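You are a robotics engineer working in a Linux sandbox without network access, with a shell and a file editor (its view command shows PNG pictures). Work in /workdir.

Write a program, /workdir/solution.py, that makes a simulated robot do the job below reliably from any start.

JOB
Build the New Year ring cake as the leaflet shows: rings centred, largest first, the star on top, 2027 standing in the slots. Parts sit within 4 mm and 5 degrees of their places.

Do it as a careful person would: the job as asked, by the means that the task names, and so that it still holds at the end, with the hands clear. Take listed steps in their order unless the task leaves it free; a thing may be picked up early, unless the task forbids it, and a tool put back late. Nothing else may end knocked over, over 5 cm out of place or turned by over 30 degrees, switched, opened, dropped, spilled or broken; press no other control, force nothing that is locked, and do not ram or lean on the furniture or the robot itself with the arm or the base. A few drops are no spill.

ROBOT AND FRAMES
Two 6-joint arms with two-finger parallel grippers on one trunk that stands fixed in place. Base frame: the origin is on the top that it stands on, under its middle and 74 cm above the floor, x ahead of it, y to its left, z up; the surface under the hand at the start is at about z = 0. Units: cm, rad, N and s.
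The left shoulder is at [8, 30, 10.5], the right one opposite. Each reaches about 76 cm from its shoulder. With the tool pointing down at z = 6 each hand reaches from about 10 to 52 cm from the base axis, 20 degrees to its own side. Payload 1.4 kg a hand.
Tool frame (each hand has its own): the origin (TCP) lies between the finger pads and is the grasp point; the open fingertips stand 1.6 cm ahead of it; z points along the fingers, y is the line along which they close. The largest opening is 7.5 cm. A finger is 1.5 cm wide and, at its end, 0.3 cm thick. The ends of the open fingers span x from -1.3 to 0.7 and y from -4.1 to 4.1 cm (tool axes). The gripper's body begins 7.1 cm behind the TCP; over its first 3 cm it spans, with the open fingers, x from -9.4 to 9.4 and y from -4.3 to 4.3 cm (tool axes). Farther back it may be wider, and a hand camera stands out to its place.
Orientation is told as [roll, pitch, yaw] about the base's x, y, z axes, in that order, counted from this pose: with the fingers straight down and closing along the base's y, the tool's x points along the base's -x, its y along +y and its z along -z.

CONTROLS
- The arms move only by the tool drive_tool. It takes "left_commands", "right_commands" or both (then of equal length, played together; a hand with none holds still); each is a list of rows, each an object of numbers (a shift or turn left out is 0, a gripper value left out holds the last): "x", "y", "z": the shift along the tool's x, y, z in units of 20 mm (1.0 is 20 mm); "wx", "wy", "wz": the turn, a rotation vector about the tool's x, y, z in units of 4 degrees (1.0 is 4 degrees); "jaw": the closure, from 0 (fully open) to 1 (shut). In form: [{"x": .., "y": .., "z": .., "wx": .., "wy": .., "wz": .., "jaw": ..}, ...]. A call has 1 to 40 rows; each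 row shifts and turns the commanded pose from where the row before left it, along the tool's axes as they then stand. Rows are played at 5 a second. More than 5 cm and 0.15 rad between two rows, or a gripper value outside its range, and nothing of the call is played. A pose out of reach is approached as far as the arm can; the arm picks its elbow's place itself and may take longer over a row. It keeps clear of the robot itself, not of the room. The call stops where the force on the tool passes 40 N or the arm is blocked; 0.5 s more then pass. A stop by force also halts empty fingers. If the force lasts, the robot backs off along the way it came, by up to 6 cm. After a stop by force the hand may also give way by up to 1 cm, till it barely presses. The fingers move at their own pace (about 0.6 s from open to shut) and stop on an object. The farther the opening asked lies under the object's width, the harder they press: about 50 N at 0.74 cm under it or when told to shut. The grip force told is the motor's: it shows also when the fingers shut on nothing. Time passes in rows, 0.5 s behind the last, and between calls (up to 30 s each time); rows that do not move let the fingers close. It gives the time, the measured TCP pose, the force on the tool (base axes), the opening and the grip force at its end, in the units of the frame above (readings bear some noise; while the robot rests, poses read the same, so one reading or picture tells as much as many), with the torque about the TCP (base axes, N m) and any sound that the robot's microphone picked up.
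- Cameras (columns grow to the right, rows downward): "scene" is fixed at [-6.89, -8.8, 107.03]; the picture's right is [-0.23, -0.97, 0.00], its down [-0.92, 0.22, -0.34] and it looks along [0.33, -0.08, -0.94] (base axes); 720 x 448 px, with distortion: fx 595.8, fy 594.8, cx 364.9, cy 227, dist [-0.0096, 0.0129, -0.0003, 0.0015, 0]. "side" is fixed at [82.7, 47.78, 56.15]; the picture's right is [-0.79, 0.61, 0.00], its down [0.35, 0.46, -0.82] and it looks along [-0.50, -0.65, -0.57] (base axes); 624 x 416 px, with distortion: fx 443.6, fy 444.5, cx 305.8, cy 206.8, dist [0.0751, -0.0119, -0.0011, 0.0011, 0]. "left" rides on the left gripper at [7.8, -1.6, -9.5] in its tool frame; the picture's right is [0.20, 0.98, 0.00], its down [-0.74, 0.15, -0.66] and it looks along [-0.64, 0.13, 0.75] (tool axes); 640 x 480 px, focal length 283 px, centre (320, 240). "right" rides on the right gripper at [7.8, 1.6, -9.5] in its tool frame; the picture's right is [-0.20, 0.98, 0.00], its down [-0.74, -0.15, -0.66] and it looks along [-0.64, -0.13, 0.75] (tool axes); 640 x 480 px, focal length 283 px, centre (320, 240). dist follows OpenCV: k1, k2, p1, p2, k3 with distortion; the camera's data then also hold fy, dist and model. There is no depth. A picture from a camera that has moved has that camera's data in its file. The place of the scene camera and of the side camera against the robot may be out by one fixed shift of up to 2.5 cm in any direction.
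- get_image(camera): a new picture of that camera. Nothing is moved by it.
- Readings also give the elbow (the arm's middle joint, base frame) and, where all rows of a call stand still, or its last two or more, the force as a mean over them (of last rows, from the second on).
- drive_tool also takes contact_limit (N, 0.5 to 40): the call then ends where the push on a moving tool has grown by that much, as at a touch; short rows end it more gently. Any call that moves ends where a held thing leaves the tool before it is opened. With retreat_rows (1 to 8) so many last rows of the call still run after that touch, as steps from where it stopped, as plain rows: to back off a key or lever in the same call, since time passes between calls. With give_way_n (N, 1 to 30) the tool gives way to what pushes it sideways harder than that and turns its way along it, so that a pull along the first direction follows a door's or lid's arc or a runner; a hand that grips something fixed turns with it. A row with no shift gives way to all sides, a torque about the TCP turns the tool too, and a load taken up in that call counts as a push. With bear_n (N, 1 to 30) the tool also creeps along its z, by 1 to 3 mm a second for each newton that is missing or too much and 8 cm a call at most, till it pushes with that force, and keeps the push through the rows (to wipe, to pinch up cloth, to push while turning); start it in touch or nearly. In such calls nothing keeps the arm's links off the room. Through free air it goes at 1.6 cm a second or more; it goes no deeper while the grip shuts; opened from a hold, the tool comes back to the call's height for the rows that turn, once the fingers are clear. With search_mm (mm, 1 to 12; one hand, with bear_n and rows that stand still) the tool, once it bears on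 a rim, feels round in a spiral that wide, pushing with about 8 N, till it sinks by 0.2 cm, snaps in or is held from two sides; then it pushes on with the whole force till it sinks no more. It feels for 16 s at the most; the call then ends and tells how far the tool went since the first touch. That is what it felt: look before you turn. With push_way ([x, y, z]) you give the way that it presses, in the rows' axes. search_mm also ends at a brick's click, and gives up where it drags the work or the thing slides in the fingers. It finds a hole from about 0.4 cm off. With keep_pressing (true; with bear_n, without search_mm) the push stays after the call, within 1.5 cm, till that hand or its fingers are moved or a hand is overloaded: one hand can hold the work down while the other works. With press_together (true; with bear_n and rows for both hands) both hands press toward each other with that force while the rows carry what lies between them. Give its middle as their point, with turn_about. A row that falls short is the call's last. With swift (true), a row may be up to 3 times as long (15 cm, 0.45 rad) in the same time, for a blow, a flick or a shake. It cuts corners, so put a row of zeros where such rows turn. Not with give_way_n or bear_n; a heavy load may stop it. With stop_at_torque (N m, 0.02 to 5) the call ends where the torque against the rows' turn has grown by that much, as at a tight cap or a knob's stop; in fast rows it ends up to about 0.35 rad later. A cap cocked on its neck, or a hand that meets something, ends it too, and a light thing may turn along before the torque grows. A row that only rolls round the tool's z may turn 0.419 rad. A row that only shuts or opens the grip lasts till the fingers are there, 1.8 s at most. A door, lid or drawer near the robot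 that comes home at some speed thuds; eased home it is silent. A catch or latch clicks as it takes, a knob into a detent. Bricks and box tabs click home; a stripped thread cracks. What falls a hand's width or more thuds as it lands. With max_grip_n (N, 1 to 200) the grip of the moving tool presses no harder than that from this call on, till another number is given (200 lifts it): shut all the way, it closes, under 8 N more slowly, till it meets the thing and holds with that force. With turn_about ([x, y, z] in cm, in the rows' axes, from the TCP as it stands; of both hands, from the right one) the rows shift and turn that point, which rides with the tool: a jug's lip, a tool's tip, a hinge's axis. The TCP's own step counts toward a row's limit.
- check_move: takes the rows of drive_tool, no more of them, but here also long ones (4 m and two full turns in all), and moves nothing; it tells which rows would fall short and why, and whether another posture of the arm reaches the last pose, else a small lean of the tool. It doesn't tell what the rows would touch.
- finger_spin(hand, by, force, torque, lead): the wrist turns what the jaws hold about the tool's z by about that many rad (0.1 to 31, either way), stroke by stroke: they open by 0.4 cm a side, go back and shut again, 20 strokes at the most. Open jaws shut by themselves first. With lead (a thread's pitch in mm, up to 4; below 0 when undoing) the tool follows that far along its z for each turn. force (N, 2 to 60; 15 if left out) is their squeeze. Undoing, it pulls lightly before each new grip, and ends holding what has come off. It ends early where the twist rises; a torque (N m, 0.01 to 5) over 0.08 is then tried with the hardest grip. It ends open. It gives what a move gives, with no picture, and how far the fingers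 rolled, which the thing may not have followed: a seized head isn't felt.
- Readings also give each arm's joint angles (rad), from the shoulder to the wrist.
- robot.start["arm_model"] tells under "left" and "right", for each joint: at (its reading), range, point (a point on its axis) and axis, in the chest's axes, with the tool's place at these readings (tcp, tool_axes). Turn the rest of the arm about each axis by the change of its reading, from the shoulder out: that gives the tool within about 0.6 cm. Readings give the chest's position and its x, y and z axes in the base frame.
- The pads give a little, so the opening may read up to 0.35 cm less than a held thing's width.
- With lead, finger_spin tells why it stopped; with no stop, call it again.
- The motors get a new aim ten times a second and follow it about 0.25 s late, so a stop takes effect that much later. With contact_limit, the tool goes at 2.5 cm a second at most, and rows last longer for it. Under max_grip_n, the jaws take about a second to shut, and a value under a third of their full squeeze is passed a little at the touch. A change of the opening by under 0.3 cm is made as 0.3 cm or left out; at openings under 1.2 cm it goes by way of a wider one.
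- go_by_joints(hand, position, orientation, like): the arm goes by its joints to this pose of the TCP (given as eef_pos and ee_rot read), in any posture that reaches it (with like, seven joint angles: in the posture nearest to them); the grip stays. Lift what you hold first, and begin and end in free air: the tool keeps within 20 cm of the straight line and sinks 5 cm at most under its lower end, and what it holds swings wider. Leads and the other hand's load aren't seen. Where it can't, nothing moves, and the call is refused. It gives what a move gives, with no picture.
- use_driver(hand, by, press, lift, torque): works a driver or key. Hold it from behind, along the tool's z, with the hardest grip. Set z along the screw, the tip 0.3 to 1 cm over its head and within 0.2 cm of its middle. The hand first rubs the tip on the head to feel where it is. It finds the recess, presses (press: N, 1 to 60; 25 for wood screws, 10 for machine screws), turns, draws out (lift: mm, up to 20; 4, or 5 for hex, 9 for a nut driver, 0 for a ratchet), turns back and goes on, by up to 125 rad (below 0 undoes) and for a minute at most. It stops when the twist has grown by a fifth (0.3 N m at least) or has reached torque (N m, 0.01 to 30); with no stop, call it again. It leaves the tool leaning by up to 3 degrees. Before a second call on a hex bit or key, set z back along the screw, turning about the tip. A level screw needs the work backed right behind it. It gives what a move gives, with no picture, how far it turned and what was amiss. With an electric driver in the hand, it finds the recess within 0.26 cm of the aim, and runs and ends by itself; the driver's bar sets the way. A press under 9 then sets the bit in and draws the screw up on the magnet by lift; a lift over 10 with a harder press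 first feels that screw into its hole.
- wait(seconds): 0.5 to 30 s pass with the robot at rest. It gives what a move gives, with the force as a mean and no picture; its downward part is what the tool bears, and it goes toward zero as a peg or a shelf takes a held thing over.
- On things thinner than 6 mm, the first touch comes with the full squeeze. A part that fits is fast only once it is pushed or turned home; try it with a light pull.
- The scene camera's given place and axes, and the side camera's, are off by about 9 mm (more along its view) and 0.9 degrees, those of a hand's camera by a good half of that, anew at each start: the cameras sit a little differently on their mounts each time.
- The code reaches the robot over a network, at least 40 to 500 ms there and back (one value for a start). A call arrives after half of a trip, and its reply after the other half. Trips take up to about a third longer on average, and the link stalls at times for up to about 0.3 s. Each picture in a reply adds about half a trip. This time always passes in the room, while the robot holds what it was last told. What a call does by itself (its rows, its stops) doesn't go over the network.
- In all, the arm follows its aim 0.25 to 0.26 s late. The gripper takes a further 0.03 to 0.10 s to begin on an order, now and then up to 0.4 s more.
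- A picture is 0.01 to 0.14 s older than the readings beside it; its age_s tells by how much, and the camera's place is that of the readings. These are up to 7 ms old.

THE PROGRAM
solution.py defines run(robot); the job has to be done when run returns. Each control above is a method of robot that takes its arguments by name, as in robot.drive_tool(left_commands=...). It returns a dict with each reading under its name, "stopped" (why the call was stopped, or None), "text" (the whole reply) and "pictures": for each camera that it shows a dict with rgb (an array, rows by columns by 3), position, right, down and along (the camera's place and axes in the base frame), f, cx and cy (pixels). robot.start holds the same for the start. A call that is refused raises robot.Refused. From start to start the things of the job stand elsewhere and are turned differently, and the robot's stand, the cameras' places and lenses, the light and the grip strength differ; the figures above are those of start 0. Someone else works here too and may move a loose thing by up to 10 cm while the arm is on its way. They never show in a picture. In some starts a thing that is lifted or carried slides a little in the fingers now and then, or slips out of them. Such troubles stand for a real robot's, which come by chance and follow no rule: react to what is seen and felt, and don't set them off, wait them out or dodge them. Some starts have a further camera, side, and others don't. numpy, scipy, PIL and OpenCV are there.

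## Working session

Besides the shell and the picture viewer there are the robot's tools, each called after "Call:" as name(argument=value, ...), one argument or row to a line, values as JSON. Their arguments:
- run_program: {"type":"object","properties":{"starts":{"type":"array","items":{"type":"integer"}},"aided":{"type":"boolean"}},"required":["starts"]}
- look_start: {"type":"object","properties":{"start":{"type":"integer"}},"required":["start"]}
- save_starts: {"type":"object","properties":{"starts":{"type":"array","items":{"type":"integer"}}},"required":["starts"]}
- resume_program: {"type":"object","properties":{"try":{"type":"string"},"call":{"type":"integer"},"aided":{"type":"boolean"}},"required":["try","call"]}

Start 0 reads:
time: 0.0
left_eef_pos: [39.64, 29.5, 12.21]
left_ee_rot: [-0.009, 0.016, 0.005]
left_ft_force: [0.2, -0.6, 0.3]
left_torque: [0.01, 0.02, 0.02]
left_gripper_width: 7.5
left_grip_force: 0.1
left_joint angles: [0.007, 0.44, 0.0, 1.3, 1.417, 1.56, 0.012]
left_elbow: [19.3, 29.9, 34.39]
right_eef_pos: [39.82, -29.49, 12.02]
right_ee_rot: [0.011, 0.021, 0.003]
right_ft_force: [0.6, 0.3, -0.1]
right_torque: [0.02, 0.0, 0.0]
right_gripper_width: 7.5
right_grip_force: 0.1
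right_joint angles: [0.009, 0.454, 0.0, 1.29, 1.421, 1.56, 0.005]
right_elbow: [19.59, -29.89, 34.21]
chest position: [-0.02, -0.0, 10.49]
chest axes: [[1.0, 0.0, 0.0], [0.0, 1.0, 0.0], [0.0, 0.0, 1.0]]
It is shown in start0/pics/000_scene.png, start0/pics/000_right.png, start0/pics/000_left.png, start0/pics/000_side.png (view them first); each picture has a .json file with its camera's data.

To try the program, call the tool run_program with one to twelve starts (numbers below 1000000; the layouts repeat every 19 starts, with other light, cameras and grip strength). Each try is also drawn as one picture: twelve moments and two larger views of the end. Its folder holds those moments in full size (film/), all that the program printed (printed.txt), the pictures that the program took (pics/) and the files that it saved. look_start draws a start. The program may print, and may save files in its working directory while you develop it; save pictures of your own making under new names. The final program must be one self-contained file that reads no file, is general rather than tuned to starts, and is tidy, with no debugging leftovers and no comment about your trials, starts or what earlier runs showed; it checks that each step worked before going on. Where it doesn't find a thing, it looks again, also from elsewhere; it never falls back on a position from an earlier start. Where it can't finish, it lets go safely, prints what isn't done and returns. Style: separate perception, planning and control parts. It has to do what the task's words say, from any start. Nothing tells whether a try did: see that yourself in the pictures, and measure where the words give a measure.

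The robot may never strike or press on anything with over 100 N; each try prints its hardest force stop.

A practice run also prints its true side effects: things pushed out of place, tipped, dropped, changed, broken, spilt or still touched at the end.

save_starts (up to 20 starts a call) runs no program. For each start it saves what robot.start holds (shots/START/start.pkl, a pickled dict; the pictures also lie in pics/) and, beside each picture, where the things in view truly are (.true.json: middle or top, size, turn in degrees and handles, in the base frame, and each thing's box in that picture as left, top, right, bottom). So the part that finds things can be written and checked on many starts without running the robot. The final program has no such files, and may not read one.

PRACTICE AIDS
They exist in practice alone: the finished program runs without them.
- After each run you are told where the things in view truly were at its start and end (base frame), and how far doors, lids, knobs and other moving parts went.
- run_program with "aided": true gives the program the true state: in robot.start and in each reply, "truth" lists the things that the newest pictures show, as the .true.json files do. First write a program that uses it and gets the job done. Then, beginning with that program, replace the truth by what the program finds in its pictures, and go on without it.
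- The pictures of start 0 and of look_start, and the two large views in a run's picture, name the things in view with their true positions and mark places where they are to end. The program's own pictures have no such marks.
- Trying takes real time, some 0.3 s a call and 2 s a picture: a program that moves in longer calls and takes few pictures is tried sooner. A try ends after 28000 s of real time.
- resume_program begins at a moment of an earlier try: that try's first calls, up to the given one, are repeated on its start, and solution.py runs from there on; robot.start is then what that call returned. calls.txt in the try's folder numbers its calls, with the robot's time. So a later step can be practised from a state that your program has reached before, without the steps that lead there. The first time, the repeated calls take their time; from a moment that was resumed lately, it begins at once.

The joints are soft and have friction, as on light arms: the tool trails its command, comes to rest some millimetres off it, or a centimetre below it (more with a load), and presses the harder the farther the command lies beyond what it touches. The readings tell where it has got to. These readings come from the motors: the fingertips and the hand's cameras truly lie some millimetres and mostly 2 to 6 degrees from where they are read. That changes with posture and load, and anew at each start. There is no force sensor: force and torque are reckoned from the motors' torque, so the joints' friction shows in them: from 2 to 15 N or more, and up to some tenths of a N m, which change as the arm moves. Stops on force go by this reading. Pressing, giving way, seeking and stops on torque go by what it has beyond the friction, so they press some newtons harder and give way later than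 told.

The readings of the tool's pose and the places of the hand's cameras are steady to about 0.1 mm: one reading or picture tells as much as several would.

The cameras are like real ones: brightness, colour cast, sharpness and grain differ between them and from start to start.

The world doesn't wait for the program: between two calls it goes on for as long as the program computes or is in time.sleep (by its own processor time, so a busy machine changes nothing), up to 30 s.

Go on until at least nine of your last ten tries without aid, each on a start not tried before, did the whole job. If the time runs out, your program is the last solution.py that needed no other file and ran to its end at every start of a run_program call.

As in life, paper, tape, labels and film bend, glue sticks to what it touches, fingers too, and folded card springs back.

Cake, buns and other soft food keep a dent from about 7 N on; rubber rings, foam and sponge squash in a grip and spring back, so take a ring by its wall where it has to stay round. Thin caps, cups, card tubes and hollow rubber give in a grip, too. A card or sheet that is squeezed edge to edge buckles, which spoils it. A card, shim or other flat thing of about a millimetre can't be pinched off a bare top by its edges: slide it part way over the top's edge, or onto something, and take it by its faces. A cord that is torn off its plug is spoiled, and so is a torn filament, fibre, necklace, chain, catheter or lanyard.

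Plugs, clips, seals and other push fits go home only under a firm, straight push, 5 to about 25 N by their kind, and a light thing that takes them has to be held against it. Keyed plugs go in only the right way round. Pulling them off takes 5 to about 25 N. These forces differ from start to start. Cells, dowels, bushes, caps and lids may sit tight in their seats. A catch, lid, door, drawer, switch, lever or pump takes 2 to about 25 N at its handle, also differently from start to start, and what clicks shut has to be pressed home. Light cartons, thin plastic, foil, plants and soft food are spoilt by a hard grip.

```bash
cd /workdir; ls -laR . | head -50; cat start0/pics/*.json; nproc; free -g; python3 -c "import cv2, scipy, numpy; print(cv2.__version__, scipy.__version__, numpy.__version__)"; python3 --version
```

```text
.:
total 16
drwxr-xr-x  4 agent agent 4096 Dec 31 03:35 .
drwxr-xr-x 22 root  root  4096 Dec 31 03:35 ..
drwxr-xr-x  2 agent agent 4096 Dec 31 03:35 pics
drwxr-xr-x  3 agent agent 4096 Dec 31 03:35 start0

./pics:
total 8
drwxr-xr-x 2 agent agent 4096 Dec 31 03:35 .
drwxr-xr-x 4 agent agent 4096 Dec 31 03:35 ..

./start0:
total 12
drwxr-xr-x 3 agent agent 4096 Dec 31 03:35 .
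drwxr-xr-x 4 agent agent 4096 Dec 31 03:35 ..
drwxr-xr-x 2 agent agent 4096 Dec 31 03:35 pics

./start0/pics:
total 1812
drwxr-xr-x 2 agent agent   4096 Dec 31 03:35 .
drwxr-xr-x 3 agent agent   4096 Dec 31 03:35 ..
-rw-r--r-- 1 agent agent    195 Jan  1  1970 000_left.json
-rw-r--r-- 1 agent agent 458662 Jan  1  1970 000_left.png
-rw-r--r-- 1 agent agent    197 Jan  1  1970 000_right.json
-rw-r--r-- 1 agent agent 378928 Jan  1  1970 000_right.png
-rw-r--r-- 1 agent agent    274 Jan  1  1970 000_scene.json
-rw-r--r-- 1 agent agent 538444 Jan  1  1970 000_scene.png
-rw-r--r-- 1 agent agent    273 Jan  1  1970 000_side.json
-rw-r--r-- 1 agent agent 449387 Jan  1  1970 000_side.png
{"position": [31.96, 27.79, 21.69], "right": [-0.2069, 0.9784, -0.0073], "down": [0.748, 0.1629, 0.6434], "along": [0.6307, 0.1276, -0.7655], "f": 283.0, "cx": 320.0, "cy": 240.0, "age_s": 0.097}{"position": [32.24, -27.97, 21.62], "right": [0.2005, 0.9797, 0.0047], "down": [0.7527, -0.1571, 0.6394], "along": [0.6272, -0.1246, -0.7689], "f": 283.0, "cx": 320.0, "cy": 240.0, "age_s": 0.086}{"position": [-6.89, -8.8, 107.03], "right": [-0.2311, -0.9729, 0.0], "down": [-0.9158, 0.2175, -0.3375], "along": [0.3284, -0.078, -0.9413], "f": 595.8, "cx": 364.9, "cy": 227.0, "fy": 594.8, "dist": [-0.0096, 0.0129, -0.0003, 0.0015, 0], "model": "radial", "age_s": 0.078}{"position": [82.7, 47.78, 56.15], "right": [-0.7944, 0.6074, 0.0], "down": [0.3485, 0.4557, -0.8191], "along": [-0.4975, -0.6506, -0.5737], "f": 443.6, "cx": 305.8, "cy": 206.8, "fy": 444.5, "dist": [0.0751, -0.0119, -0.0011, 0.0011, 0], "model": "radial", "age_s": 0.092}2
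               total        used        free      shared  buff/cache   available
Mem:               3           0           3           0           0           3
Swap:              0           0           0
4.12.0 1.16.1 2.3.5
Python 3.13.15
```

View /workdir/start0/pics/000_scene.png

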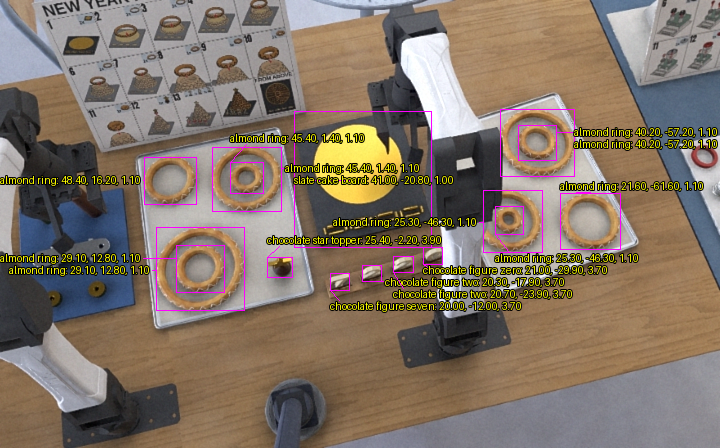

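View /workdir/start0/pics/000_right.png

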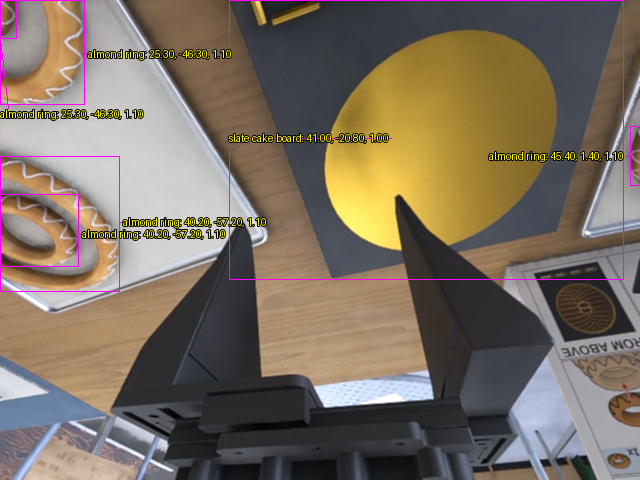

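View /workdir/start0/pics/000_left.png

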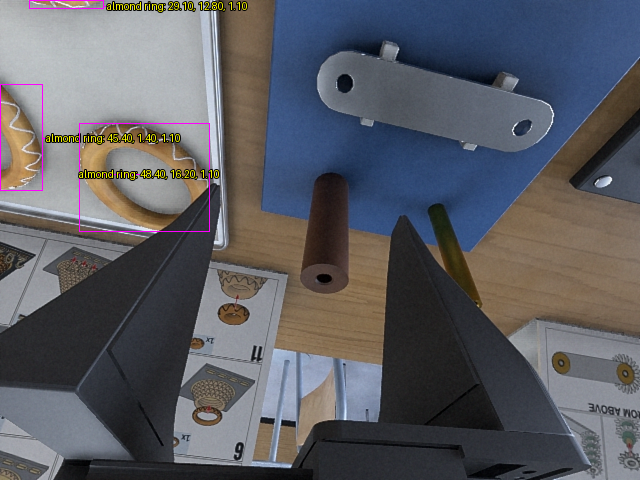

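View /workdir/start0/pics/000_side.png

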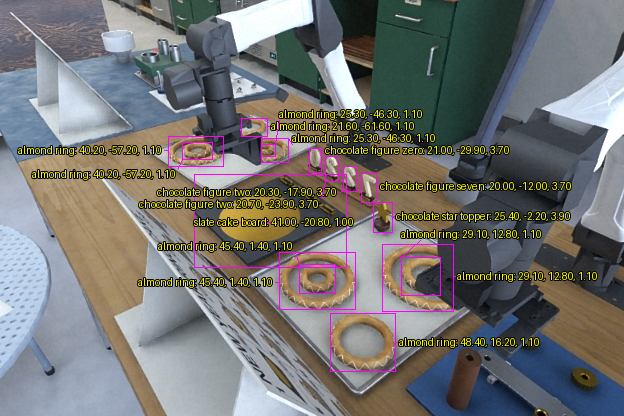

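Call:
save_starts(
  starts=[0,1,2,3,4,5,6,7,8,9,10,11,12,13,14,15,16,17,18],
)

```text
shots/0: start.pkl, pics/000_scene.true.json, pics/000_right.true.json, pics/000_left.true.json, pics/000_side.true.json
shots/1: start.pkl, pics/000_scene.true.json, pics/000_right.true.json, pics/000_left.true.json, pics/000_side.true.json
shots/2: start.pkl, pics/000_scene.true.json, pics/000_right.true.json, pics/000_left.true.json, pics/000_side.true.json
shots/3: start.pkl, pics/000_scene.true.json, pics/000_right.true.json, pics/000_left.true.json, pics/000_side.true.json
shots/4: start.pkl, pics/000_scene.true.json, pics/000_right.true.json, pics/000_left.true.json, pics/000_side.true.json
shots/5: start.pkl, pics/000_scene.true.json, pics/000_right.true.json, pics/000_left.true.json, pics/000_side.true.json
shots/6: start.pkl, pics/000_scene.true.json, pics/000_right.true.json, pics/000_left.true.json, pics/000_side.true.json
shots/7: start.pkl, pics/000_scene.true.json, pics/000_right.true.json, pics/000_left.true.json, pics/000_side.true.json
shots/8: start.pkl, pics/000_scene.true.json, pics/000_right.true.json, pics/000_left.true.json, pics/000_side.true.json
shots/9: start.pkl, pics/000_scene.true.json, pics/000_right.true.json, pics/000_left.true.json, pics/000_side.true.json
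shots/10: start.pkl, pics/000_scene.true.json, pics/000_right.true.json, pics/000_left.true.json, pics/000_side.true.json
shots/11: start.pkl, pics/000_scene.true.json, pics/000_right.true.json, pics/000_left.true.json, pics/000_side.true.json
shots/12: start.pkl, pics/000_scene.true.json, pics/000_right.true.json, pics/000_left.true.json, pics/000_side.true.json
shots/13: start.pkl, pics/000_scene.true.json, pics/000_right.true.json, pics/000_left.true.json, pics/000_side.true.json
shots/14: start.pkl, pics/000_scene.true.json, pics/000_right.true.json, pics/000_left.true.json, pics/000_side.true.json
shots/15: start.pkl, pics/000_scene.true.json, pics/000_right.true.json, pics/000_left.true.json, pics/000_side.true.json
shots/16: start.pkl, pics/000_scene.true.json, pics/000_right.true.json, pics/000_left.true.json, pics/000_side.true.json
shots/17: start.pkl, pics/000_scene.true.json, pics/000_right.true.json, pics/000_left.true.json, pics/000_side.true.json
shots/18: start.pkl, pics/000_scene.true.json, pics/000_right.true.json, pics/000_left.true.json, pics/000_side.true.json
```

```bash
cd /workdir; ls shots/0 shots/0/pics; cat shots/0/pics/000_scene.true.json; python3 -c "
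import pickle
d=pickle.load(open('shots/0/start.pkl','rb'))
for k,v in d.items():
    if k=='pictures':
        for c,p in v.items(): print(c,{a:(b if a!='rgb' else b.shape) for a,b in p.items()})
    else: print(k, repr(v))
"
```

```text
shots/0:
pics
start.pkl

shots/0/pics:
000_left.json
000_left.png
000_left.true.json
000_right.json
000_right.png
000_right.true.json
000_scene.json
000_scene.png
000_scene.true.json
000_side.json
000_side.png
000_side.true.json
{"time_s": 0.0, "things": [{"name": "slate cake board", "centre": [41.0, -20.8, 1.0], "size": [22.0, 25.0, 1.9], "yaw": -89.0, "tilt": 0, "foot_top_z": [0.0, 1.9], "box": [294, 111, 431, 247]}, {"name": "almond ring", "centre": [29.1, 12.8, 1.1], "size": [16.0, 16.0, 1.4], "yaw": -90.0, "tilt": 0, "foot_top_z": [0.4, 1.8], "box": [156, 227, 244, 310]}, {"name": "almond ring", "centre": [40.2, -57.2, 1.1], "size": [14.8, 14.8, 1.4], "yaw": -83.0, "tilt": 0, "foot_top_z": [0.4, 1.8], "box": [500, 109, 574, 176]}, {"name": "almond ring", "centre": [45.4, 1.4, 1.1], "size": [13.6, 13.6, 1.4], "yaw": -90.0, "tilt": 0, "foot_top_z": [0.4, 1.8], "box": [212, 147, 281, 211]}, {"name": "almond ring", "centre": [25.3, -46.3, 1.1], "size": [12.4, 12.4, 1.4], "yaw": -83.0, "tilt": 0, "foot_top_z": [0.4, 1.8], "box": [483, 190, 542, 252]}, {"name": "almond ring", "centre": [21.6, -61.6, 1.1], "size": [11.2, 11.2, 1.4], "yaw": -83.0, "tilt": 0, "foot_top_z": [0.4, 1.8], "box": [560, 193, 620, 249]}, {"name": "almond ring", "centre": [48.4, 16.2, 1.1], "size": [10.0, 10.0, 1.4], "yaw": -90.0, "tilt": 0, "foot_top_z": [0.4, 1.8], "box": [144, 157, 196, 204]}, {"name": "almond ring", "centre": [29.1, 12.8, 1.1], "size": [8.8, 8.8, 1.4], "yaw": -90.0, "tilt": 0, "foot_top_z": [0.4, 1.8], "box": [176, 245, 224, 292]}, {"name": "almond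 ring", "centre": [40.2, -57.2, 1.1], "size": [7.6, 7.6, 1.4], "yaw": -83.0, "tilt": 0, "foot_top_z": [0.4, 1.8], "box": [518, 125, 556, 160]}, {"name": "almond ring", "centre": [45.4, 1.4, 1.1], "size": [6.4, 6.4, 1.4], "yaw": -90.0, "tilt": 0, "foot_top_z": [0.4, 1.8], "box": [230, 162, 263, 193]}, {"name": "almond ring", "centre": [25.3, -46.3, 1.1], "size": [5.2, 5.2, 1.4], "yaw": -83.0, "tilt": 0, "foot_top_z": [0.4, 1.8], "box": [495, 206, 523, 234]}, {"name": "chocolate star topper", "centre": [25.4, -2.2, 3.9], "size": [4.4, 3.4, 6.9], "yaw": -90.0, "tilt": 0, "foot_top_z": [0.4, 7.3], "box": [267, 257, 292, 277]}, {"name": "chocolate figure two", "centre": [20.3, -17.9, 3.7], "size": [3.5, 0.8, 5.8], "yaw": -87.0, "tilt": 0, "foot_top_z": [0.8, 6.6], "box": [362, 265, 381, 281]}, {"name": "chocolate figure zero", "centre": [21.0, -29.9, 3.7], "size": [3.4, 0.8, 5.9], "yaw": -87.0, "tilt": 0, "foot_top_z": [0.8, 6.7], "box": [423, 247, 442, 264]}, {"name": "chocolate figure two", "centre": [20.7, -23.9, 3.7], "size": [3.5, 0.8, 5.8], "yaw": -87.0, "tilt": 0, "foot_top_z": [0.8, 6.6], "box": [393, 256, 413, 272]}, {"name": "chocolate figure seven", "centre": [20.0, -12.0, 3.7], "size": [3.5, 0.8, 5.8], "yaw": -87.0, "tilt": 0, "foot_top_z": [0.8, 6.6], "box": [330, 273, 349, 290]}]}stopped None
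text 'time: 0.0\nleft_eef_pos: [39.64, 29.5, 12.21]\nleft_ee_rot: [-0.009, 0.016, 0.005]\nleft_ft_force: [0.2, -0.6, 0.3]\nleft_torque: [0.01, 0.02, 0.02]\nleft_gripper_width: 7.5\nleft_grip_force: 0.1\nleft_joint angles: [0.007, 0.44, 0.0, 1.3, 1.417, 1.56, 0.012]\nleft_elbow: [19.3, 29.9, 34.39]\nright_eef_pos: [39.82, -29.49, 12.02]\nright_ee_rot: [0.011, 0.021, 0.003]\nright_ft_force: [0.6, 0.3, -0.1]\nright_torque: [0.02, 0.0, 0.0]\nright_gripper_width: 7.5\nright_grip_force: 0.1\nright_joint angles: [0.009, 0.454, 0.0, 1.29, 1.421, 1.56, 0.005]\nright_elbow: [19.59, -29.89, 34.21]\nchest position: [-0.02, -0.0, 10.49]\nchest axes: [[1.0, 0.0, 0.0], [0.0, 1.0, 0.0], [0.0, 0.0, 1.0]]'
time 0.0
left_eef_pos [39.64, 29.5, 12.21]
left_ee_rot [-0.009, 0.016, 0.005]
left_ft_force [0.2, -0.6, 0.3]
left_torque [0.01, 0.02, 0.02]
left_gripper_width 7.5
left_grip_force 0.1
left_joint angles [0.007, 0.44, 0.0, 1.3, 1.417, 1.56, 0.012]
left_elbow [19.3, 29.9, 34.39]
right_eef_pos [39.82, -29.49, 12.02]
right_ee_rot [0.011, 0.021, 0.003]
right_ft_force [0.6, 0.3, -0.1]
right_torque [0.02, 0.0, 0.0]
right_gripper_width 7.5
right_grip_force 0.1
right_joint angles [0.009, 0.454, 0.0, 1.29, 1.421, 1.56, 0.005]
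right_elbow [19.59, -29.89, 34.21]
chest position [-0.02, -0.0, 10.49]
chest axes [[1.0, 0.0, 0.0], [0.0, 1.0, 0.0], [0.0, 0.0, 1.0]]
scene {'position': array([ -6.89,  -8.8 , 107.03]), 'right': array([-0.2311, -0.9729,  0.    ]), 'down': array([-0.9158,  0.2175, -0.3375]), 'along': array([ 0.3284, -0.078 , -0.9413]), 'f': 595.8, 'cx': 364.9, 'cy': 227.0, 'fy': 594.8, 'dist': array([-0.0096,  0.0129, -0.0003,  0.0015,  0.    ]), 'model': 'radial', 'age_s': 0.078, 'rgb': (448, 720, 3)}
right {'position': array([ 32.24, -27.97,  21.62]), 'right': array([0.2005, 0.9797, 0.0047]), 'down': array([ 0.7527, -0.1571,  0.6394]), 'along': array([ 0.6272, -0.1246, -0.7689]), 'f': 283.0, 'cx': 320.0, 'cy': 240.0, 'age_s': 0.086, 'rgb': (480, 640, 3)}
left {'position': array([31.96, 27.79, 21.69]), 'right': array([-0.2069,  0.9784, -0.0073]), 'down': array([0.748 , 0.1629, 0.6434]), 'along': array([ 0.6307,  0.1276, -0.7655]), 'f': 283.0, 'cx': 320.0, 'cy': 240.0, 'age_s': 0.097, 'rgb': (480, 640, 3)}
side {'position': array([82.7 , 47.78, 56.15]), 'right': array([-0.7944,  0.6074,  0.    ]), 'down': array([ 0.3485,  0.4557, -0.8191]), 'along': array([-0.4975, -0.6506, -0.5737]), 'f': 443.6, 'cx': 305.8, 'cy': 206.8, 'fy': 444.5, 'dist': array([ 0.0751, -0.0119, -0.0011,  0.0011,  0.    ]), 'model': 'radial', 'age_s': 0.092, 'rgb': (416, 624, 3)}
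arm_model {'left': {'at': [0.00785, 0.44052, 0.0, 1.3001, 1.41633, 1.5612, 0.01309], 'range': [[-2.58309, 3.01942], [-1.53589, 2.05949], [0.0, 0.0], [0.03491, 3.05433], [-1.53589, 1.53589], [0.03491, 3.10669], [-2.05949, 2.05949]], 'point': [[6.0, 30.0, -4.09], [8.0, 29.98, 0.0], [8.0, 29.98, 0.0], [19.26, 29.89, 23.88], [44.42, 29.7, 25.66], [48.25, 29.67, 18.2], [44.25, 29.67, 14.73]], 'axis': [[0.0, 0.0, -1.0], [0.0078, 1.0, 0.0], [0.0, 0.0, 0.0], [0.0078, 1.0, 0.0], [0.0078, 1.0, 0.0], [0.9999, -0.0078, -0.0153], [0.0154, 0.0095, 0.9998]], 'slides': [False, False, False, False, False, False, False], 'tcp': [39.65, 29.52, 1.7], 'tool_axes': [[-0.9999, -0.0052, 0.0154], [-0.0054, 0.9999, -0.0094], [-0.0154, -0.0095, -0.9998]]}, 'right': {'at': [0.00908, 0.45326, 0.0, 1.28945, 1.42017, 1.56015, 0.00541], 'range': [[-2.58309, 3.01942], [-1.53589, 2.05949], [0.0, 0.0], [0.03491, 3.05433], [-1.53589, 1.53589], [0.03491, 3.10669], [-2.05949, 2.05949]], 'point': [[6.0, -30.0, -4.09], [8.0, -29.98, 0.0], [8.0, -29.98, 0.0], [19.56, -29.87, 23.74], [44.73, -29.64, 25.46], [48.52, -29.61, 17.97], [44.49, -29.61, 14.53]], 'axis': [[0.0, 0.0, 1.0], [-0.0091, 1.0, 0.0], [0.0, 0.0, 0.0], [-0.0091, 1.0, 0.0], [-0.0091, 1.0, 0.0], [-0.9997, -0.0091, 0.0214], [-0.0214, 0.0105, -0.9997]], 'slides': [False, False, False, False, False, False, False], 'tcp': [39.81, -29.49, 1.53], 'tool_axes': [[-0.9998, -0.0037, 0.0214], [-0.0035, 0.9999, 0.0106], [-0.0214, 0.0105, -0.9997]]}}
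```

```bash
cd /workdir; mkdir -p v; python3 -c "
import pickle,cv2,numpy as np
ims=[]
for s in range(19):
    d=pickle.load(open(f'shots/{s}/start.pkl','rb'))
    im=d['pictures']['scene']['rgb'][:,:,::-1].copy()
    print(s,list(d['pictures']),im.shape,d['pictures']['scene']['position'],d['pictures']['scene']['f'],d['left_eef_pos'],d['right_eef_pos'],d['chest position'])
    im=cv2.resize(im,(720,448))
    cv2.putText(im,str(s),(10,30),0,1,(0,0,255),2)
    ims.append(im)
ims.append(ims[0]*0)
for k in range(5):
    a=ims[4*k:4*k+4]
    cv2.imwrite(f'v/m{k}.png',np.vstack([np.hstack(a[:2]),np.hstack(a[2:])]))
"
```

```text
0 ['scene', 'right', 'left', 'side'] (448, 720, 3) [ -6.89  -8.8  107.03] 595.8 [39.64, 29.5, 12.21] [39.82, -29.49, 12.02] [-0.02, -0.0, 10.49]
1 ['scene', 'right', 'left', 'side'] (448, 720, 3) [-13.8   -3.8  145.81] 595.8 [39.74, 29.4, 11.54] [39.77, -29.5, 12.06] [-0.01, -0.0, 10.52]
2 ['scene', 'right', 'left', 'side'] (448, 720, 3) [  3.03  23.99 107.53] 504.1 [39.73, 29.46, 12.7] [39.43, -29.52, 12.62] [-0.01, -0.01, 10.5]
3 ['scene', 'right', 'left', 'side'] (448, 720, 3) [ -3.75 -23.74 109.8 ] 522.0 [39.86, 29.46, 11.81] [39.9, -29.48, 12.1] [-0.0, -0.02, 10.5]
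4 ['scene', 'right', 'left', 'side'] (448, 720, 3) [ -7.97 -15.19 141.46] 595.8 [39.9, 29.46, 11.74] [39.59, -29.46, 12.29] [-0.02, -0.02, 10.52]
5 ['scene', 'right', 'left', 'side'] (448, 720, 3) [ -6.73 -12.57 142.9 ] 595.8 [39.83, 29.48, 11.6] [39.82, -29.51, 12.07] [-0.03, 0.02, 10.51]
6 ['scene', 'right', 'left', 'side'] (448, 720, 3) [  5.19   4.83 109.71] 595.8 [39.9, 29.4, 11.97] [18.14, -53.28, 12.03] [-0.01, 0.01, 10.51]
7 ['scene', 'right', 'left', 'side'] (448, 720, 3) [ 45.    -6.53 145.13] 535.2 [39.88, 29.41, 11.53] [39.85, -29.49, 12.07] [-0.0, 0.02, 10.5]
8 ['scene', 'right', 'left', 'side'] (448, 720, 3) [  0.34 -20.53 107.92] 523.1 [39.94, 29.48, 11.89] [39.85, -29.44, 12.06] [-0.01, 0.0, 10.51]
9 ['scene', 'right', 'left', 'side'] (448, 720, 3) [ -8.81 -20.22 103.89] 566.3 [39.85, 29.46, 11.63] [39.82, -29.39, 12.07] [0.0, 0.0, 10.5]
10 ['scene', 'right', 'left', 'side'] (448, 720, 3) [  6.63 -20.16 112.52] 540.7 [39.75, 29.41, 11.72] [18.04, -53.02, 11.95] [-0.01, 0.0, 10.51]
11 ['scene', 'right', 'left', 'side'] (448, 720, 3) [  2.07  11.23 114.35] 508.8 [39.73, 29.48, 11.6] [39.89, -29.49, 12.07] [0.0, 0.0, 10.5]
12 ['scene', 'right', 'left', 'side'] (448, 720, 3) [ 14.97  15.72 107.03] 568.2 [40.06, 29.49, 11.38] [39.91, -29.46, 12.09] [0.0, -0.01, 10.5]
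13 ['scene', 'right', 'left', 'side'] (448, 720, 3) [  7.81 -11.08 111.59] 520.3 [39.98, 29.41, 11.86] [39.61, -29.54, 12.44] [-0.01, 0.01, 10.5]
14 ['scene', 'right', 'left', 'side'] (448, 720, 3) [ -3.55  -2.17 110.02] 595.8 [40.04, 29.36, 12.35] [17.66, -53.24, 12.03] [0.02, 0.0, 10.49]
15 ['scene', 'right', 'left', 'side'] (448, 720, 3) [  6.79 -19.23 112.57] 531.5 [39.69, 29.49, 12.09] [39.47, -29.51, 12.63] [-0.02, -0.01, 10.5]
16 ['scene', 'right', 'left', 'side'] (448, 720, 3) [ 11.43 -20.39 110.55] 543.9 [39.81, 29.47, 11.48] [39.84, -29.44, 11.98] [0.01, 0.01, 10.52]
17 ['scene', 'right', 'left', 'side'] (448, 720, 3) [  4.36 -18.99 110.97] 531.7 [39.82, 29.45, 11.61] [39.78, -29.45, 12.13] [-0.01, -0.01, 10.5]
18 ['scene', 'right', 'left', 'side'] (448, 720, 3) [ -9.42 -18.54 104.81] 573.0 [39.75, 29.49, 10.91] [39.97, -29.42, 12.13] [0.0, 0.02, 10.49]
```

View /workdir/v/m0.png

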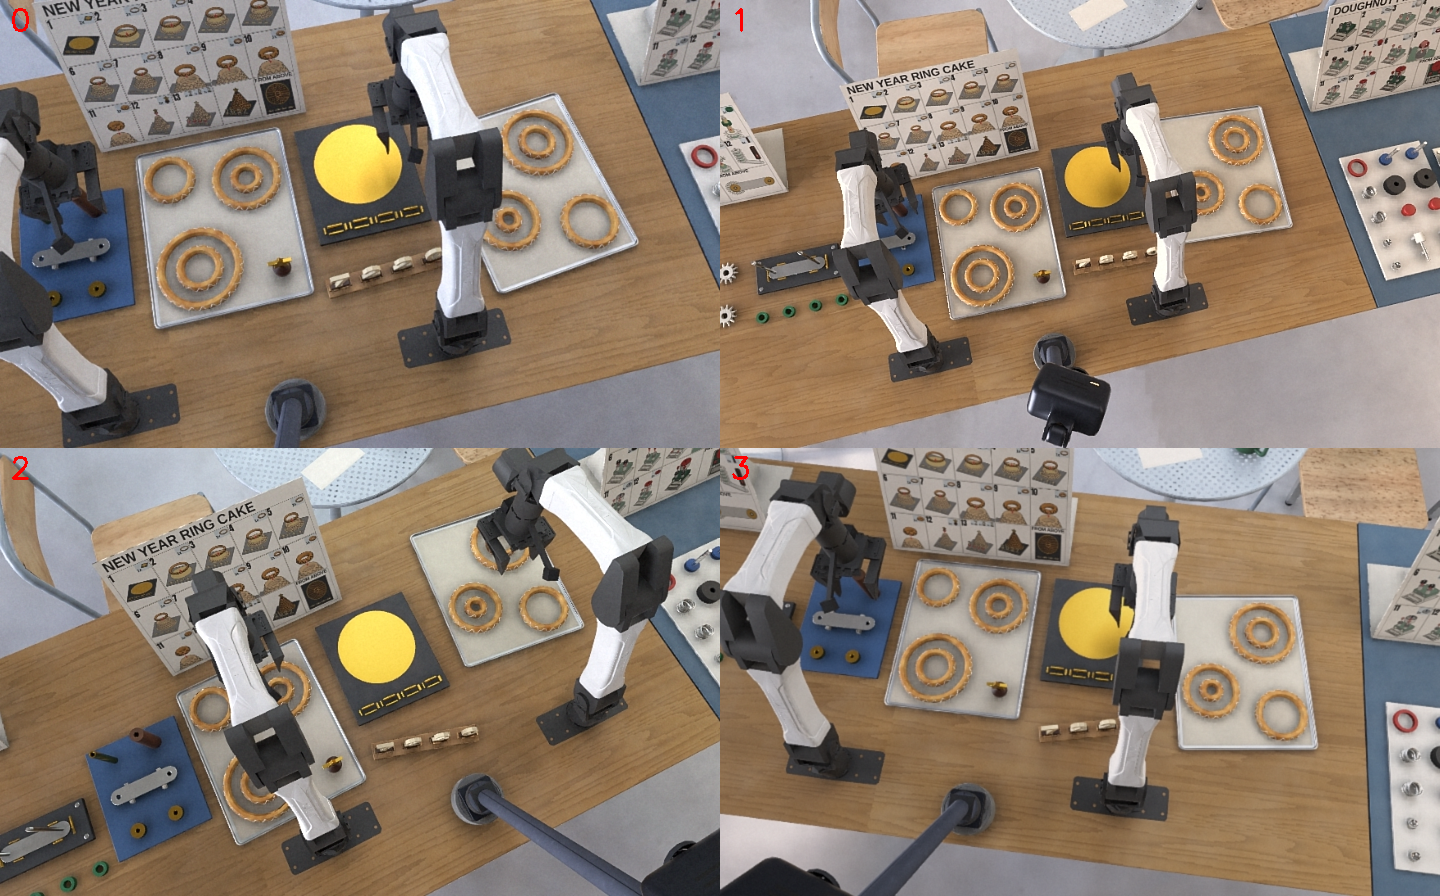

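View /workdir/v/m1.png

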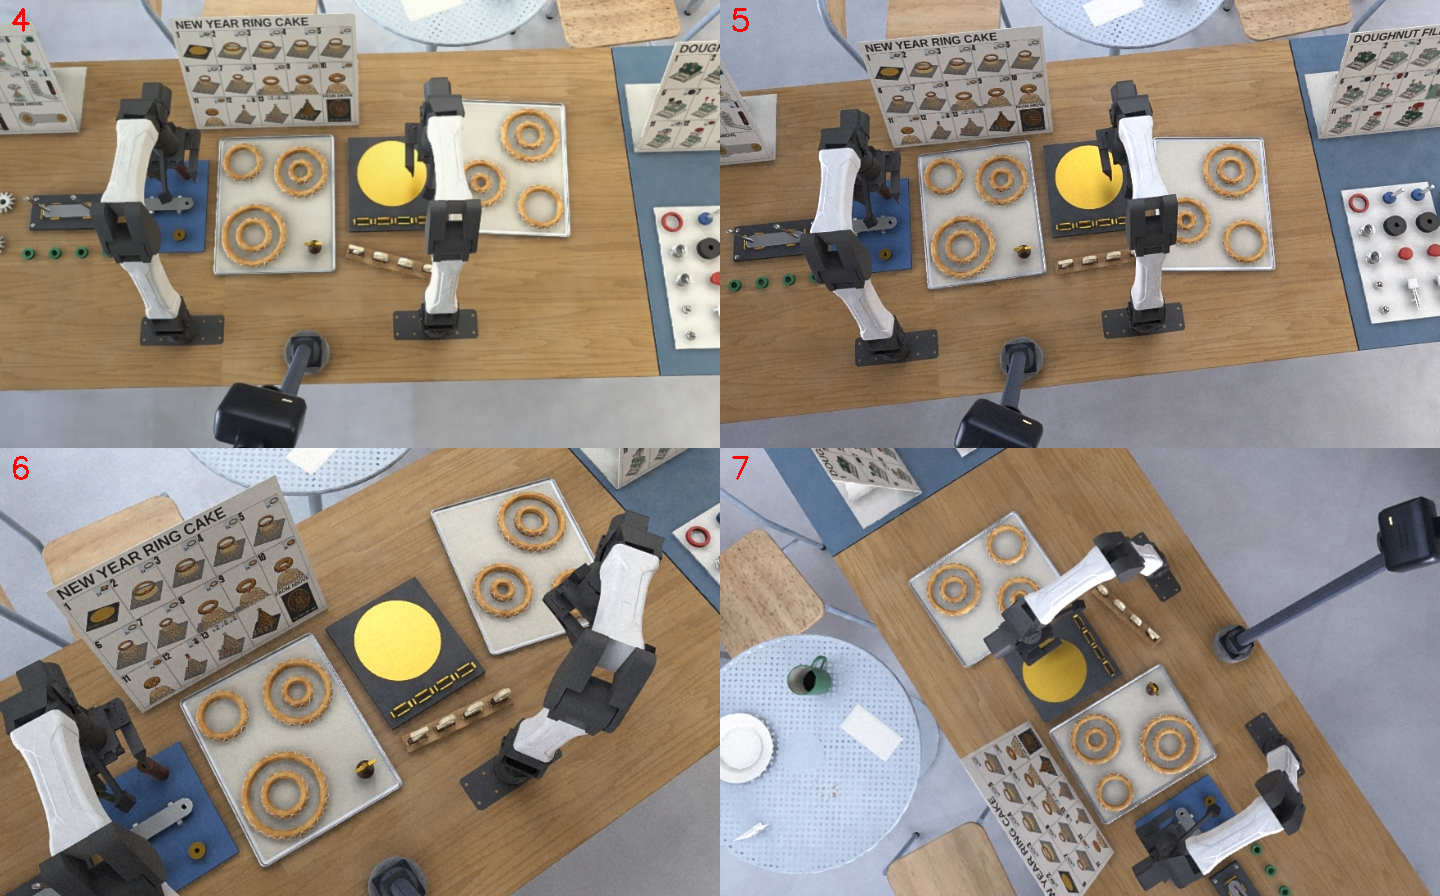

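View /workdir/v/m2.png

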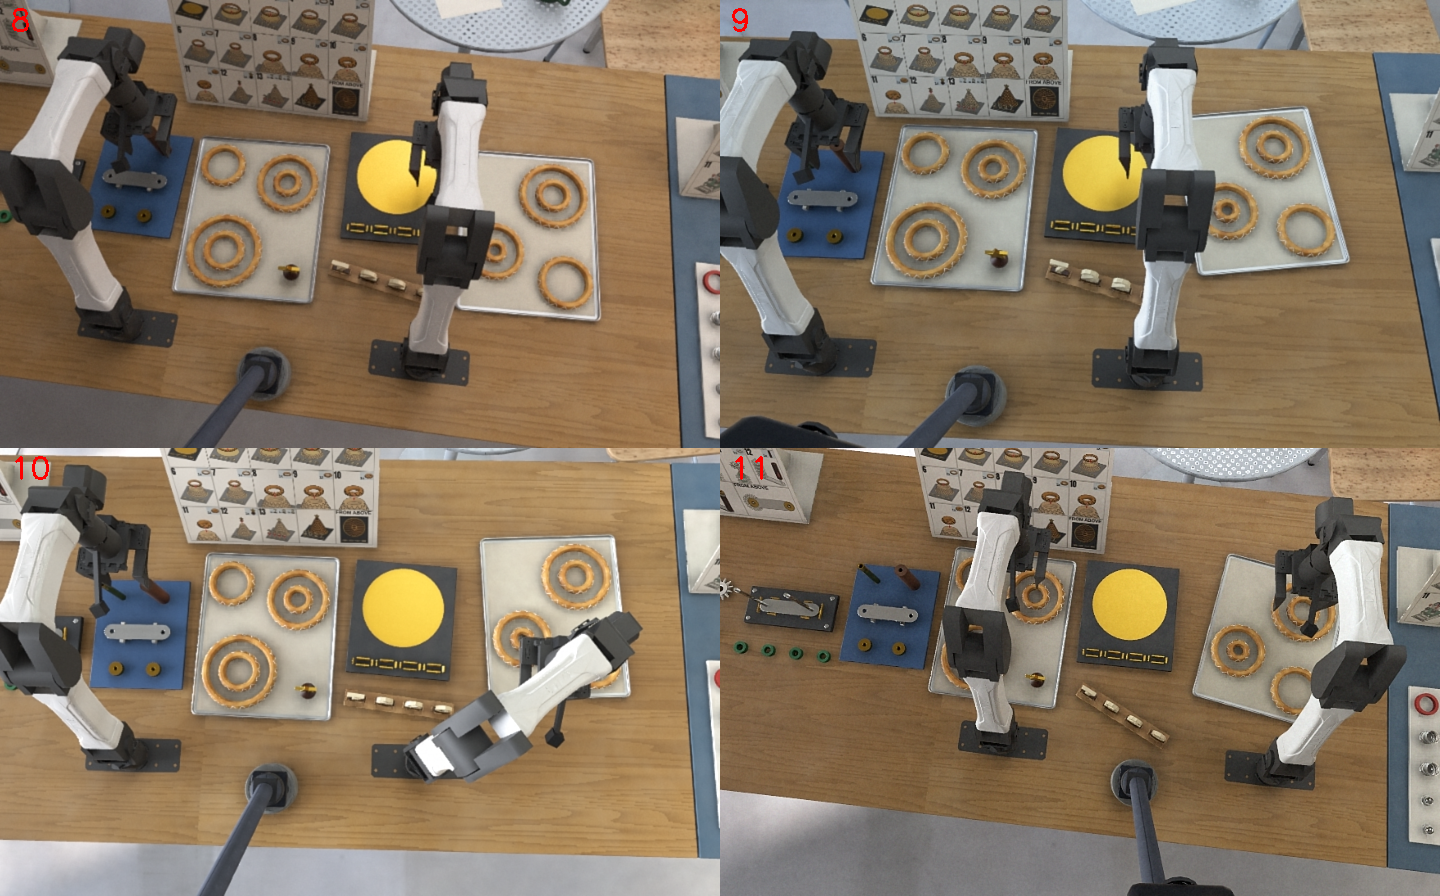

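View /workdir/v/m3.png

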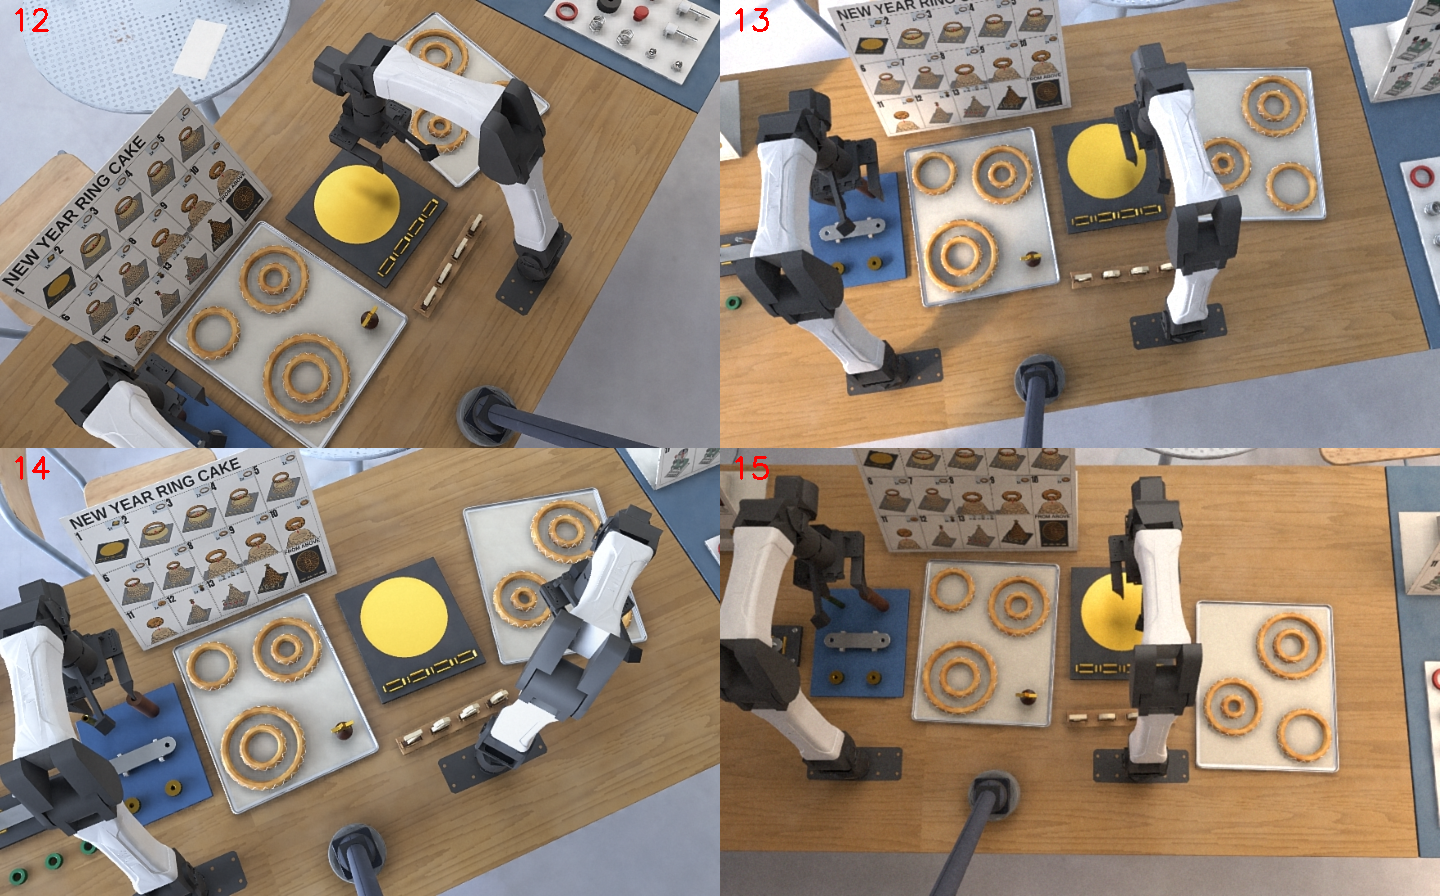

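```bash
cd /workdir; python3 -c "
import json,glob
for s in range(19):
    T={}
    for f in glob.glob(f'shots/{s}/pics/*.true.json'):
        for t in json.load(open(f))['things']:
            T[(t['name'],tuple(t['centre']),tuple(t['size']))]=t
    L=list(T.values())
    b=[t for t in L if 'board' in t['name']][0]
    r=sorted([t for t in L if 'ring' in t['name']],key=lambda t:-t['size'][0])
    st=[t for t in L if 'star' in t['name']]
    fg=sorted([t for t in L if 'figure' in t['name']],key=lambda t:-t['centre'][1])
    print(s,'B',b['centre'],b['yaw'],'star',[(t['centre'][:2],t['yaw']) for t in st])
    print('   ',' '.join('%.1f:(%.0f,%.0f)'%(t['size'][0],*t['centre'][:2]) for t in r))
    print('   ',' '.join('%s:(%.1f,%.1f,%.0f)'%(t['name'].split()[-1],*t['centre'][:2],t['yaw']) for t in fg), set(t['name'] for t in L if not any(k in t['name'] for k in ['board','ring','star','figure'])))
"
```

```text
0 B [41.0, -20.8, 1.0] -89.0 star [([25.4, -2.2], -90.0)]
    16.0:(29,13) 14.8:(40,-57) 13.6:(45,1) 12.4:(25,-46) 11.2:(22,-62) 10.0:(48,16) 8.8:(29,13) 7.6:(40,-57) 6.4:(45,1) 5.2:(25,-46)
    seven:(20.0,-12.0,-87) two:(20.3,-17.9,-87) two:(20.7,-23.9,-87) zero:(21.0,-29.9,-87) set()
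1 B [40.4, -20.8, 1.0] -93.0 star [([19.5, -1.2], -91.0)]
    16.0:(24,14) 14.8:(45,-60) 13.6:(40,2) 12.4:(32,-46) 11.2:(26,-61) 10.0:(43,16) 8.8:(24,14) 7.6:(45,-60) 6.4:(40,2) 5.2:(32,-46)
    seven:(20.1,-11.7,-93) two:(19.8,-17.6,-93) two:(19.5,-23.6,-93) zero:(19.1,-29.6,-93) set()
2 B [36.5, 3.8, 1.0] -91.0 star [([19.0, 23.4], -89.0)]
    16.0:(22,38) 14.8:(50,-35) 13.6:(39,27) 12.4:(38,-21) 11.2:(31,-35) 10.0:(42,42) 8.8:(22,38) 7.6:(50,-35) 6.4:(39,27) 5.2:(38,-21)
    seven:(17.4,12.4,-105) two:(15.9,6.7,-105) two:(14.3,0.9,-105) zero:(12.8,-4.9,-105) set()
3 B [41.5, -21.0, 1.0] -90.0 star [([25.5, -1.8], -90.0)]
    16.0:(29,13) 14.8:(46,-58) 13.6:(46,2) 12.4:(31,-47) 11.2:(28,-63) 10.0:(48,17) 8.8:(29,13) 7.6:(46,-58) 6.4:(46,2) 5.2:(31,-47)
    seven:(17.7,-14.1,-77) two:(19.0,-19.9,-77) two:(20.4,-25.7,-77) zero:(21.7,-31.6,-77) set()
4 B [41.5, -21.0, 1.0] -90.0 star [([25.1, -1.6], -90.0)]
    16.0:(29,13) 14.8:(53,-57) 13.6:(45,2) 12.4:(41,-43) 11.2:(34,-57) 10.0:(48,17) 8.8:(29,13) 7.6:(53,-57) 6.4:(45,2) 5.2:(41,-43)
    seven:(23.6,-11.9,-106) two:(22.0,-17.6,-106) two:(20.3,-23.3,-106) zero:(18.7,-29.2,-106) set()
5 B [41.5, -21.0, 1.0] -90.0 star [([25.9, -2.6], -88.0)]
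    16.0:(29,12) 14.8:(42,-58) 13.6:(46,2) 12.4:(30,-44) 11.2:(23,-58) 10.0:(48,16) 8.8:(29,12) 7.6:(42,-58) 6.4:(46,2) 5.2:(30,-44)
    seven:(21.4,-12.7,-86) two:(21.8,-18.6,-86) two:(22.1,-24.5,-86) zero:(22.5,-30.6,-86) set()
6 B [36.5, -26.0, 1.0] -90.0 star [([20.2, -6.3], -92.0)]
    16.0:(24,8) 14.8:(47,-66) 13.6:(40,-4) 12.4:(37,-51) 11.2:(28,-64) 10.0:(44,11) 8.8:(24,8) 7.6:(47,-66) 6.4:(40,-4) 5.2:(37,-51)
    seven:(20.1,-17.8,-97) two:(19.4,-23.7,-97) two:(18.7,-29.7,-97) zero:(17.9,-35.7,-97) set()
7 B [41.9, -20.5, 1.0] -91.0 star [([25.2, -1.8], -92.0)]
    16.0:(29,13) 14.8:(56,-54) 13.6:(45,1) 12.4:(42,-42) 11.2:(36,-57) 10.0:(49,16) 8.8:(29,13) 7.6:(56,-54) 6.4:(45,1) 5.2:(42,-42)
    seven:(17.3,-14.0,-76) two:(18.8,-19.7,-76) two:(20.2,-25.6,-76) zero:(21.7,-31.4,-76) set()
8 B [42.4, -21.4, 1.0] -88.0 star [([20.7, -1.9], -88.0)]
    16.0:(24,13) 14.8:(45,-55) 13.6:(40,2) 12.4:(31,-44) 11.2:(26,-58) 10.0:(43,17) 8.8:(24,13) 7.6:(45,-55) 6.4:(40,2) 5.2:(31,-44)
    seven:(22.7,-12.1,-100) two:(21.6,-17.9,-100) two:(20.5,-23.8,-100) zero:(19.5,-29.7,-100) set()
9 B [42.9, -21.2, 1.0] -93.0 star [([25.5, -1.4], -91.0)]
    16.0:(29,14) 14.8:(53,-56) 13.6:(46,2) 12.4:(38,-46) 11.2:(34,-61) 10.0:(49,17) 8.8:(29,14) 7.6:(53,-56) 6.4:(46,2) 5.2:(38,-46)
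    seven:(23.6,-13.3,-104) two:(22.2,-19.1,-104) two:(20.7,-24.9,-104) zero:(19.3,-30.8,-104) set()
10 B [36.2, -26.0, 1.0] -94.0 star [([20.0, -6.5], -92.0)]
    16.0:(24,8) 14.8:(46,-64) 13.6:(40,-4) 12.4:(32,-52) 11.2:(28,-67) 10.0:(44,11) 8.8:(24,8) 7.6:(46,-64) 6.4:(40,-4) 5.2:(32,-52)
    seven:(18.8,-16.7,-97) two:(18.1,-22.5,-97) two:(17.4,-28.5,-97) zero:(16.7,-34.5,-97) set()
11 B [38.2, 4.7, 1.0] -90.0 star [([20.2, 24.0], -92.0)]
    16.0:(24,39) 14.8:(44,-36) 13.6:(40,27) 12.4:(32,-21) 11.2:(24,-35) 10.0:(44,42) 8.8:(24,39) 7.6:(44,-36) 6.4:(40,27) 5.2:(32,-21)
    seven:(18.4,11.9,-116) two:(15.8,6.6,-116) two:(13.2,1.2,-116) zero:(10.6,-4.3,-116) set()
12 B [39.7, -21.0, 1.0] -92.0 star [([26.5, -2.5], -90.0)]
    16.0:(30,12) 14.8:(48,-61) 13.6:(46,1) 12.4:(38,-46) 11.2:(29,-59) 10.0:(50,16) 8.8:(30,12) 7.6:(48,-61) 6.4:(46,1) 5.2:(38,-46)
    seven:(19.5,-11.8,-89) two:(19.6,-17.8,-89) two:(19.7,-23.7,-89) zero:(19.8,-29.8,-89) set()
13 B [41.5, -21.0, 1.0] -90.0 star [([24.6, -1.8], -89.0)]
    16.0:(28,13) 14.8:(51,-61) 13.6:(44,2) 12.4:(39,-46) 11.2:(32,-60) 10.0:(47,17) 8.8:(28,13) 7.6:(51,-61) 6.4:(44,2) 5.2:(39,-46)
    seven:(18.9,-11.8,-92) two:(18.8,-17.7,-92) two:(18.6,-23.7,-92) zero:(18.4,-29.7,-92) set()
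14 B [35.7, -26.4, 1.0] -91.0 star [([21.3, -6.3], -89.0)]
    16.0:(25,9) 14.8:(42,-66) 13.6:(41,-2) 12.4:(32,-50) 11.2:(23,-63) 10.0:(44,12) 8.8:(25,9) 7.6:(42,-66) 6.4:(41,-2) 5.2:(32,-50)
    seven:(14.6,-17.3,-88) two:(14.8,-23.2,-88) two:(14.9,-29.2,-88) zero:(15.1,-35.2,-88) set()
15 B [36.5, -26.0, 1.0] -90.0 star [([20.0, -6.4], -92.0)]
    16.0:(24,8) 14.8:(32,-62) 13.6:(40,-4) 12.4:(18,-49) 11.2:(13,-64) 10.0:(44,11) 8.8:(24,8) 7.6:(32,-62) 6.4:(40,-4) 5.2:(18,-49)
    seven:(15.7,-16.9,-87) two:(15.9,-22.8,-87) two:(16.2,-28.8,-87) zero:(16.5,-34.8,-87) set()
16 B [41.5, -21.0, 1.0] -90.0 star [([24.4, -2.0], -90.0)]
    16.0:(28,13) 14.8:(50,-56) 13.6:(44,2) 12.4:(34,-46) 11.2:(31,-61) 10.0:(47,16) 8.8:(28,13) 7.6:(50,-56) 6.4:(44,2) 5.2:(34,-46)
    seven:(24.9,-11.4,-89) two:(25.0,-17.4,-89) two:(25.1,-23.4,-89) zero:(25.3,-29.4,-89) set()
17 B [40.6, -20.5, 1.0] -91.0 star [([17.8, -2.0], -89.0)]
    16.0:(21,13) 14.8:(47,-59) 13.6:(38,2) 12.4:(34,-45) 11.2:(28,-60) 10.0:(40,17) 8.8:(21,13) 7.6:(47,-59) 6.4:(38,2) 5.2:(34,-45)
    seven:(20.7,-11.5,-84) two:(21.3,-17.4,-84) two:(21.9,-23.4,-84) zero:(22.5,-29.4,-84) set()
18 B [43.2, -20.8, 1.0] -90.0 star [([26.5, -2.5], -90.0)]
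    16.0:(30,12) 14.8:(52,-59) 13.6:(46,1) 12.4:(40,-45) 11.2:(33,-60) 10.0:(50,16) 8.8:(30,12) 7.6:(52,-59) 6.4:(46,1) 5.2:(40,-45)
    seven:(19.4,-14.8,-67) two:(21.7,-20.3,-67) two:(24.0,-25.8,-67) zero:(26.3,-31.4,-67) set()
```

```bash
cd /workdir; python3 -c "
import pickle,cv2,numpy as np
d=pickle.load(open('shots/6/start.pkl','rb'))
im=d['pictures']['scene']['rgb'][:,:,::-1]
src=np.float32([[47,142],[276,28],[327,157],[140,266]])
dst=np.float32([[0,0],[1400,0],[1400,1000],[0,1000]])
cv2.imwrite('v/a.png',cv2.warpPerspective(im,cv2.getPerspectiveTransform(src,dst),(1400,1000),flags=cv2.INTER_CUBIC))
"
```

```text
(no output)
```

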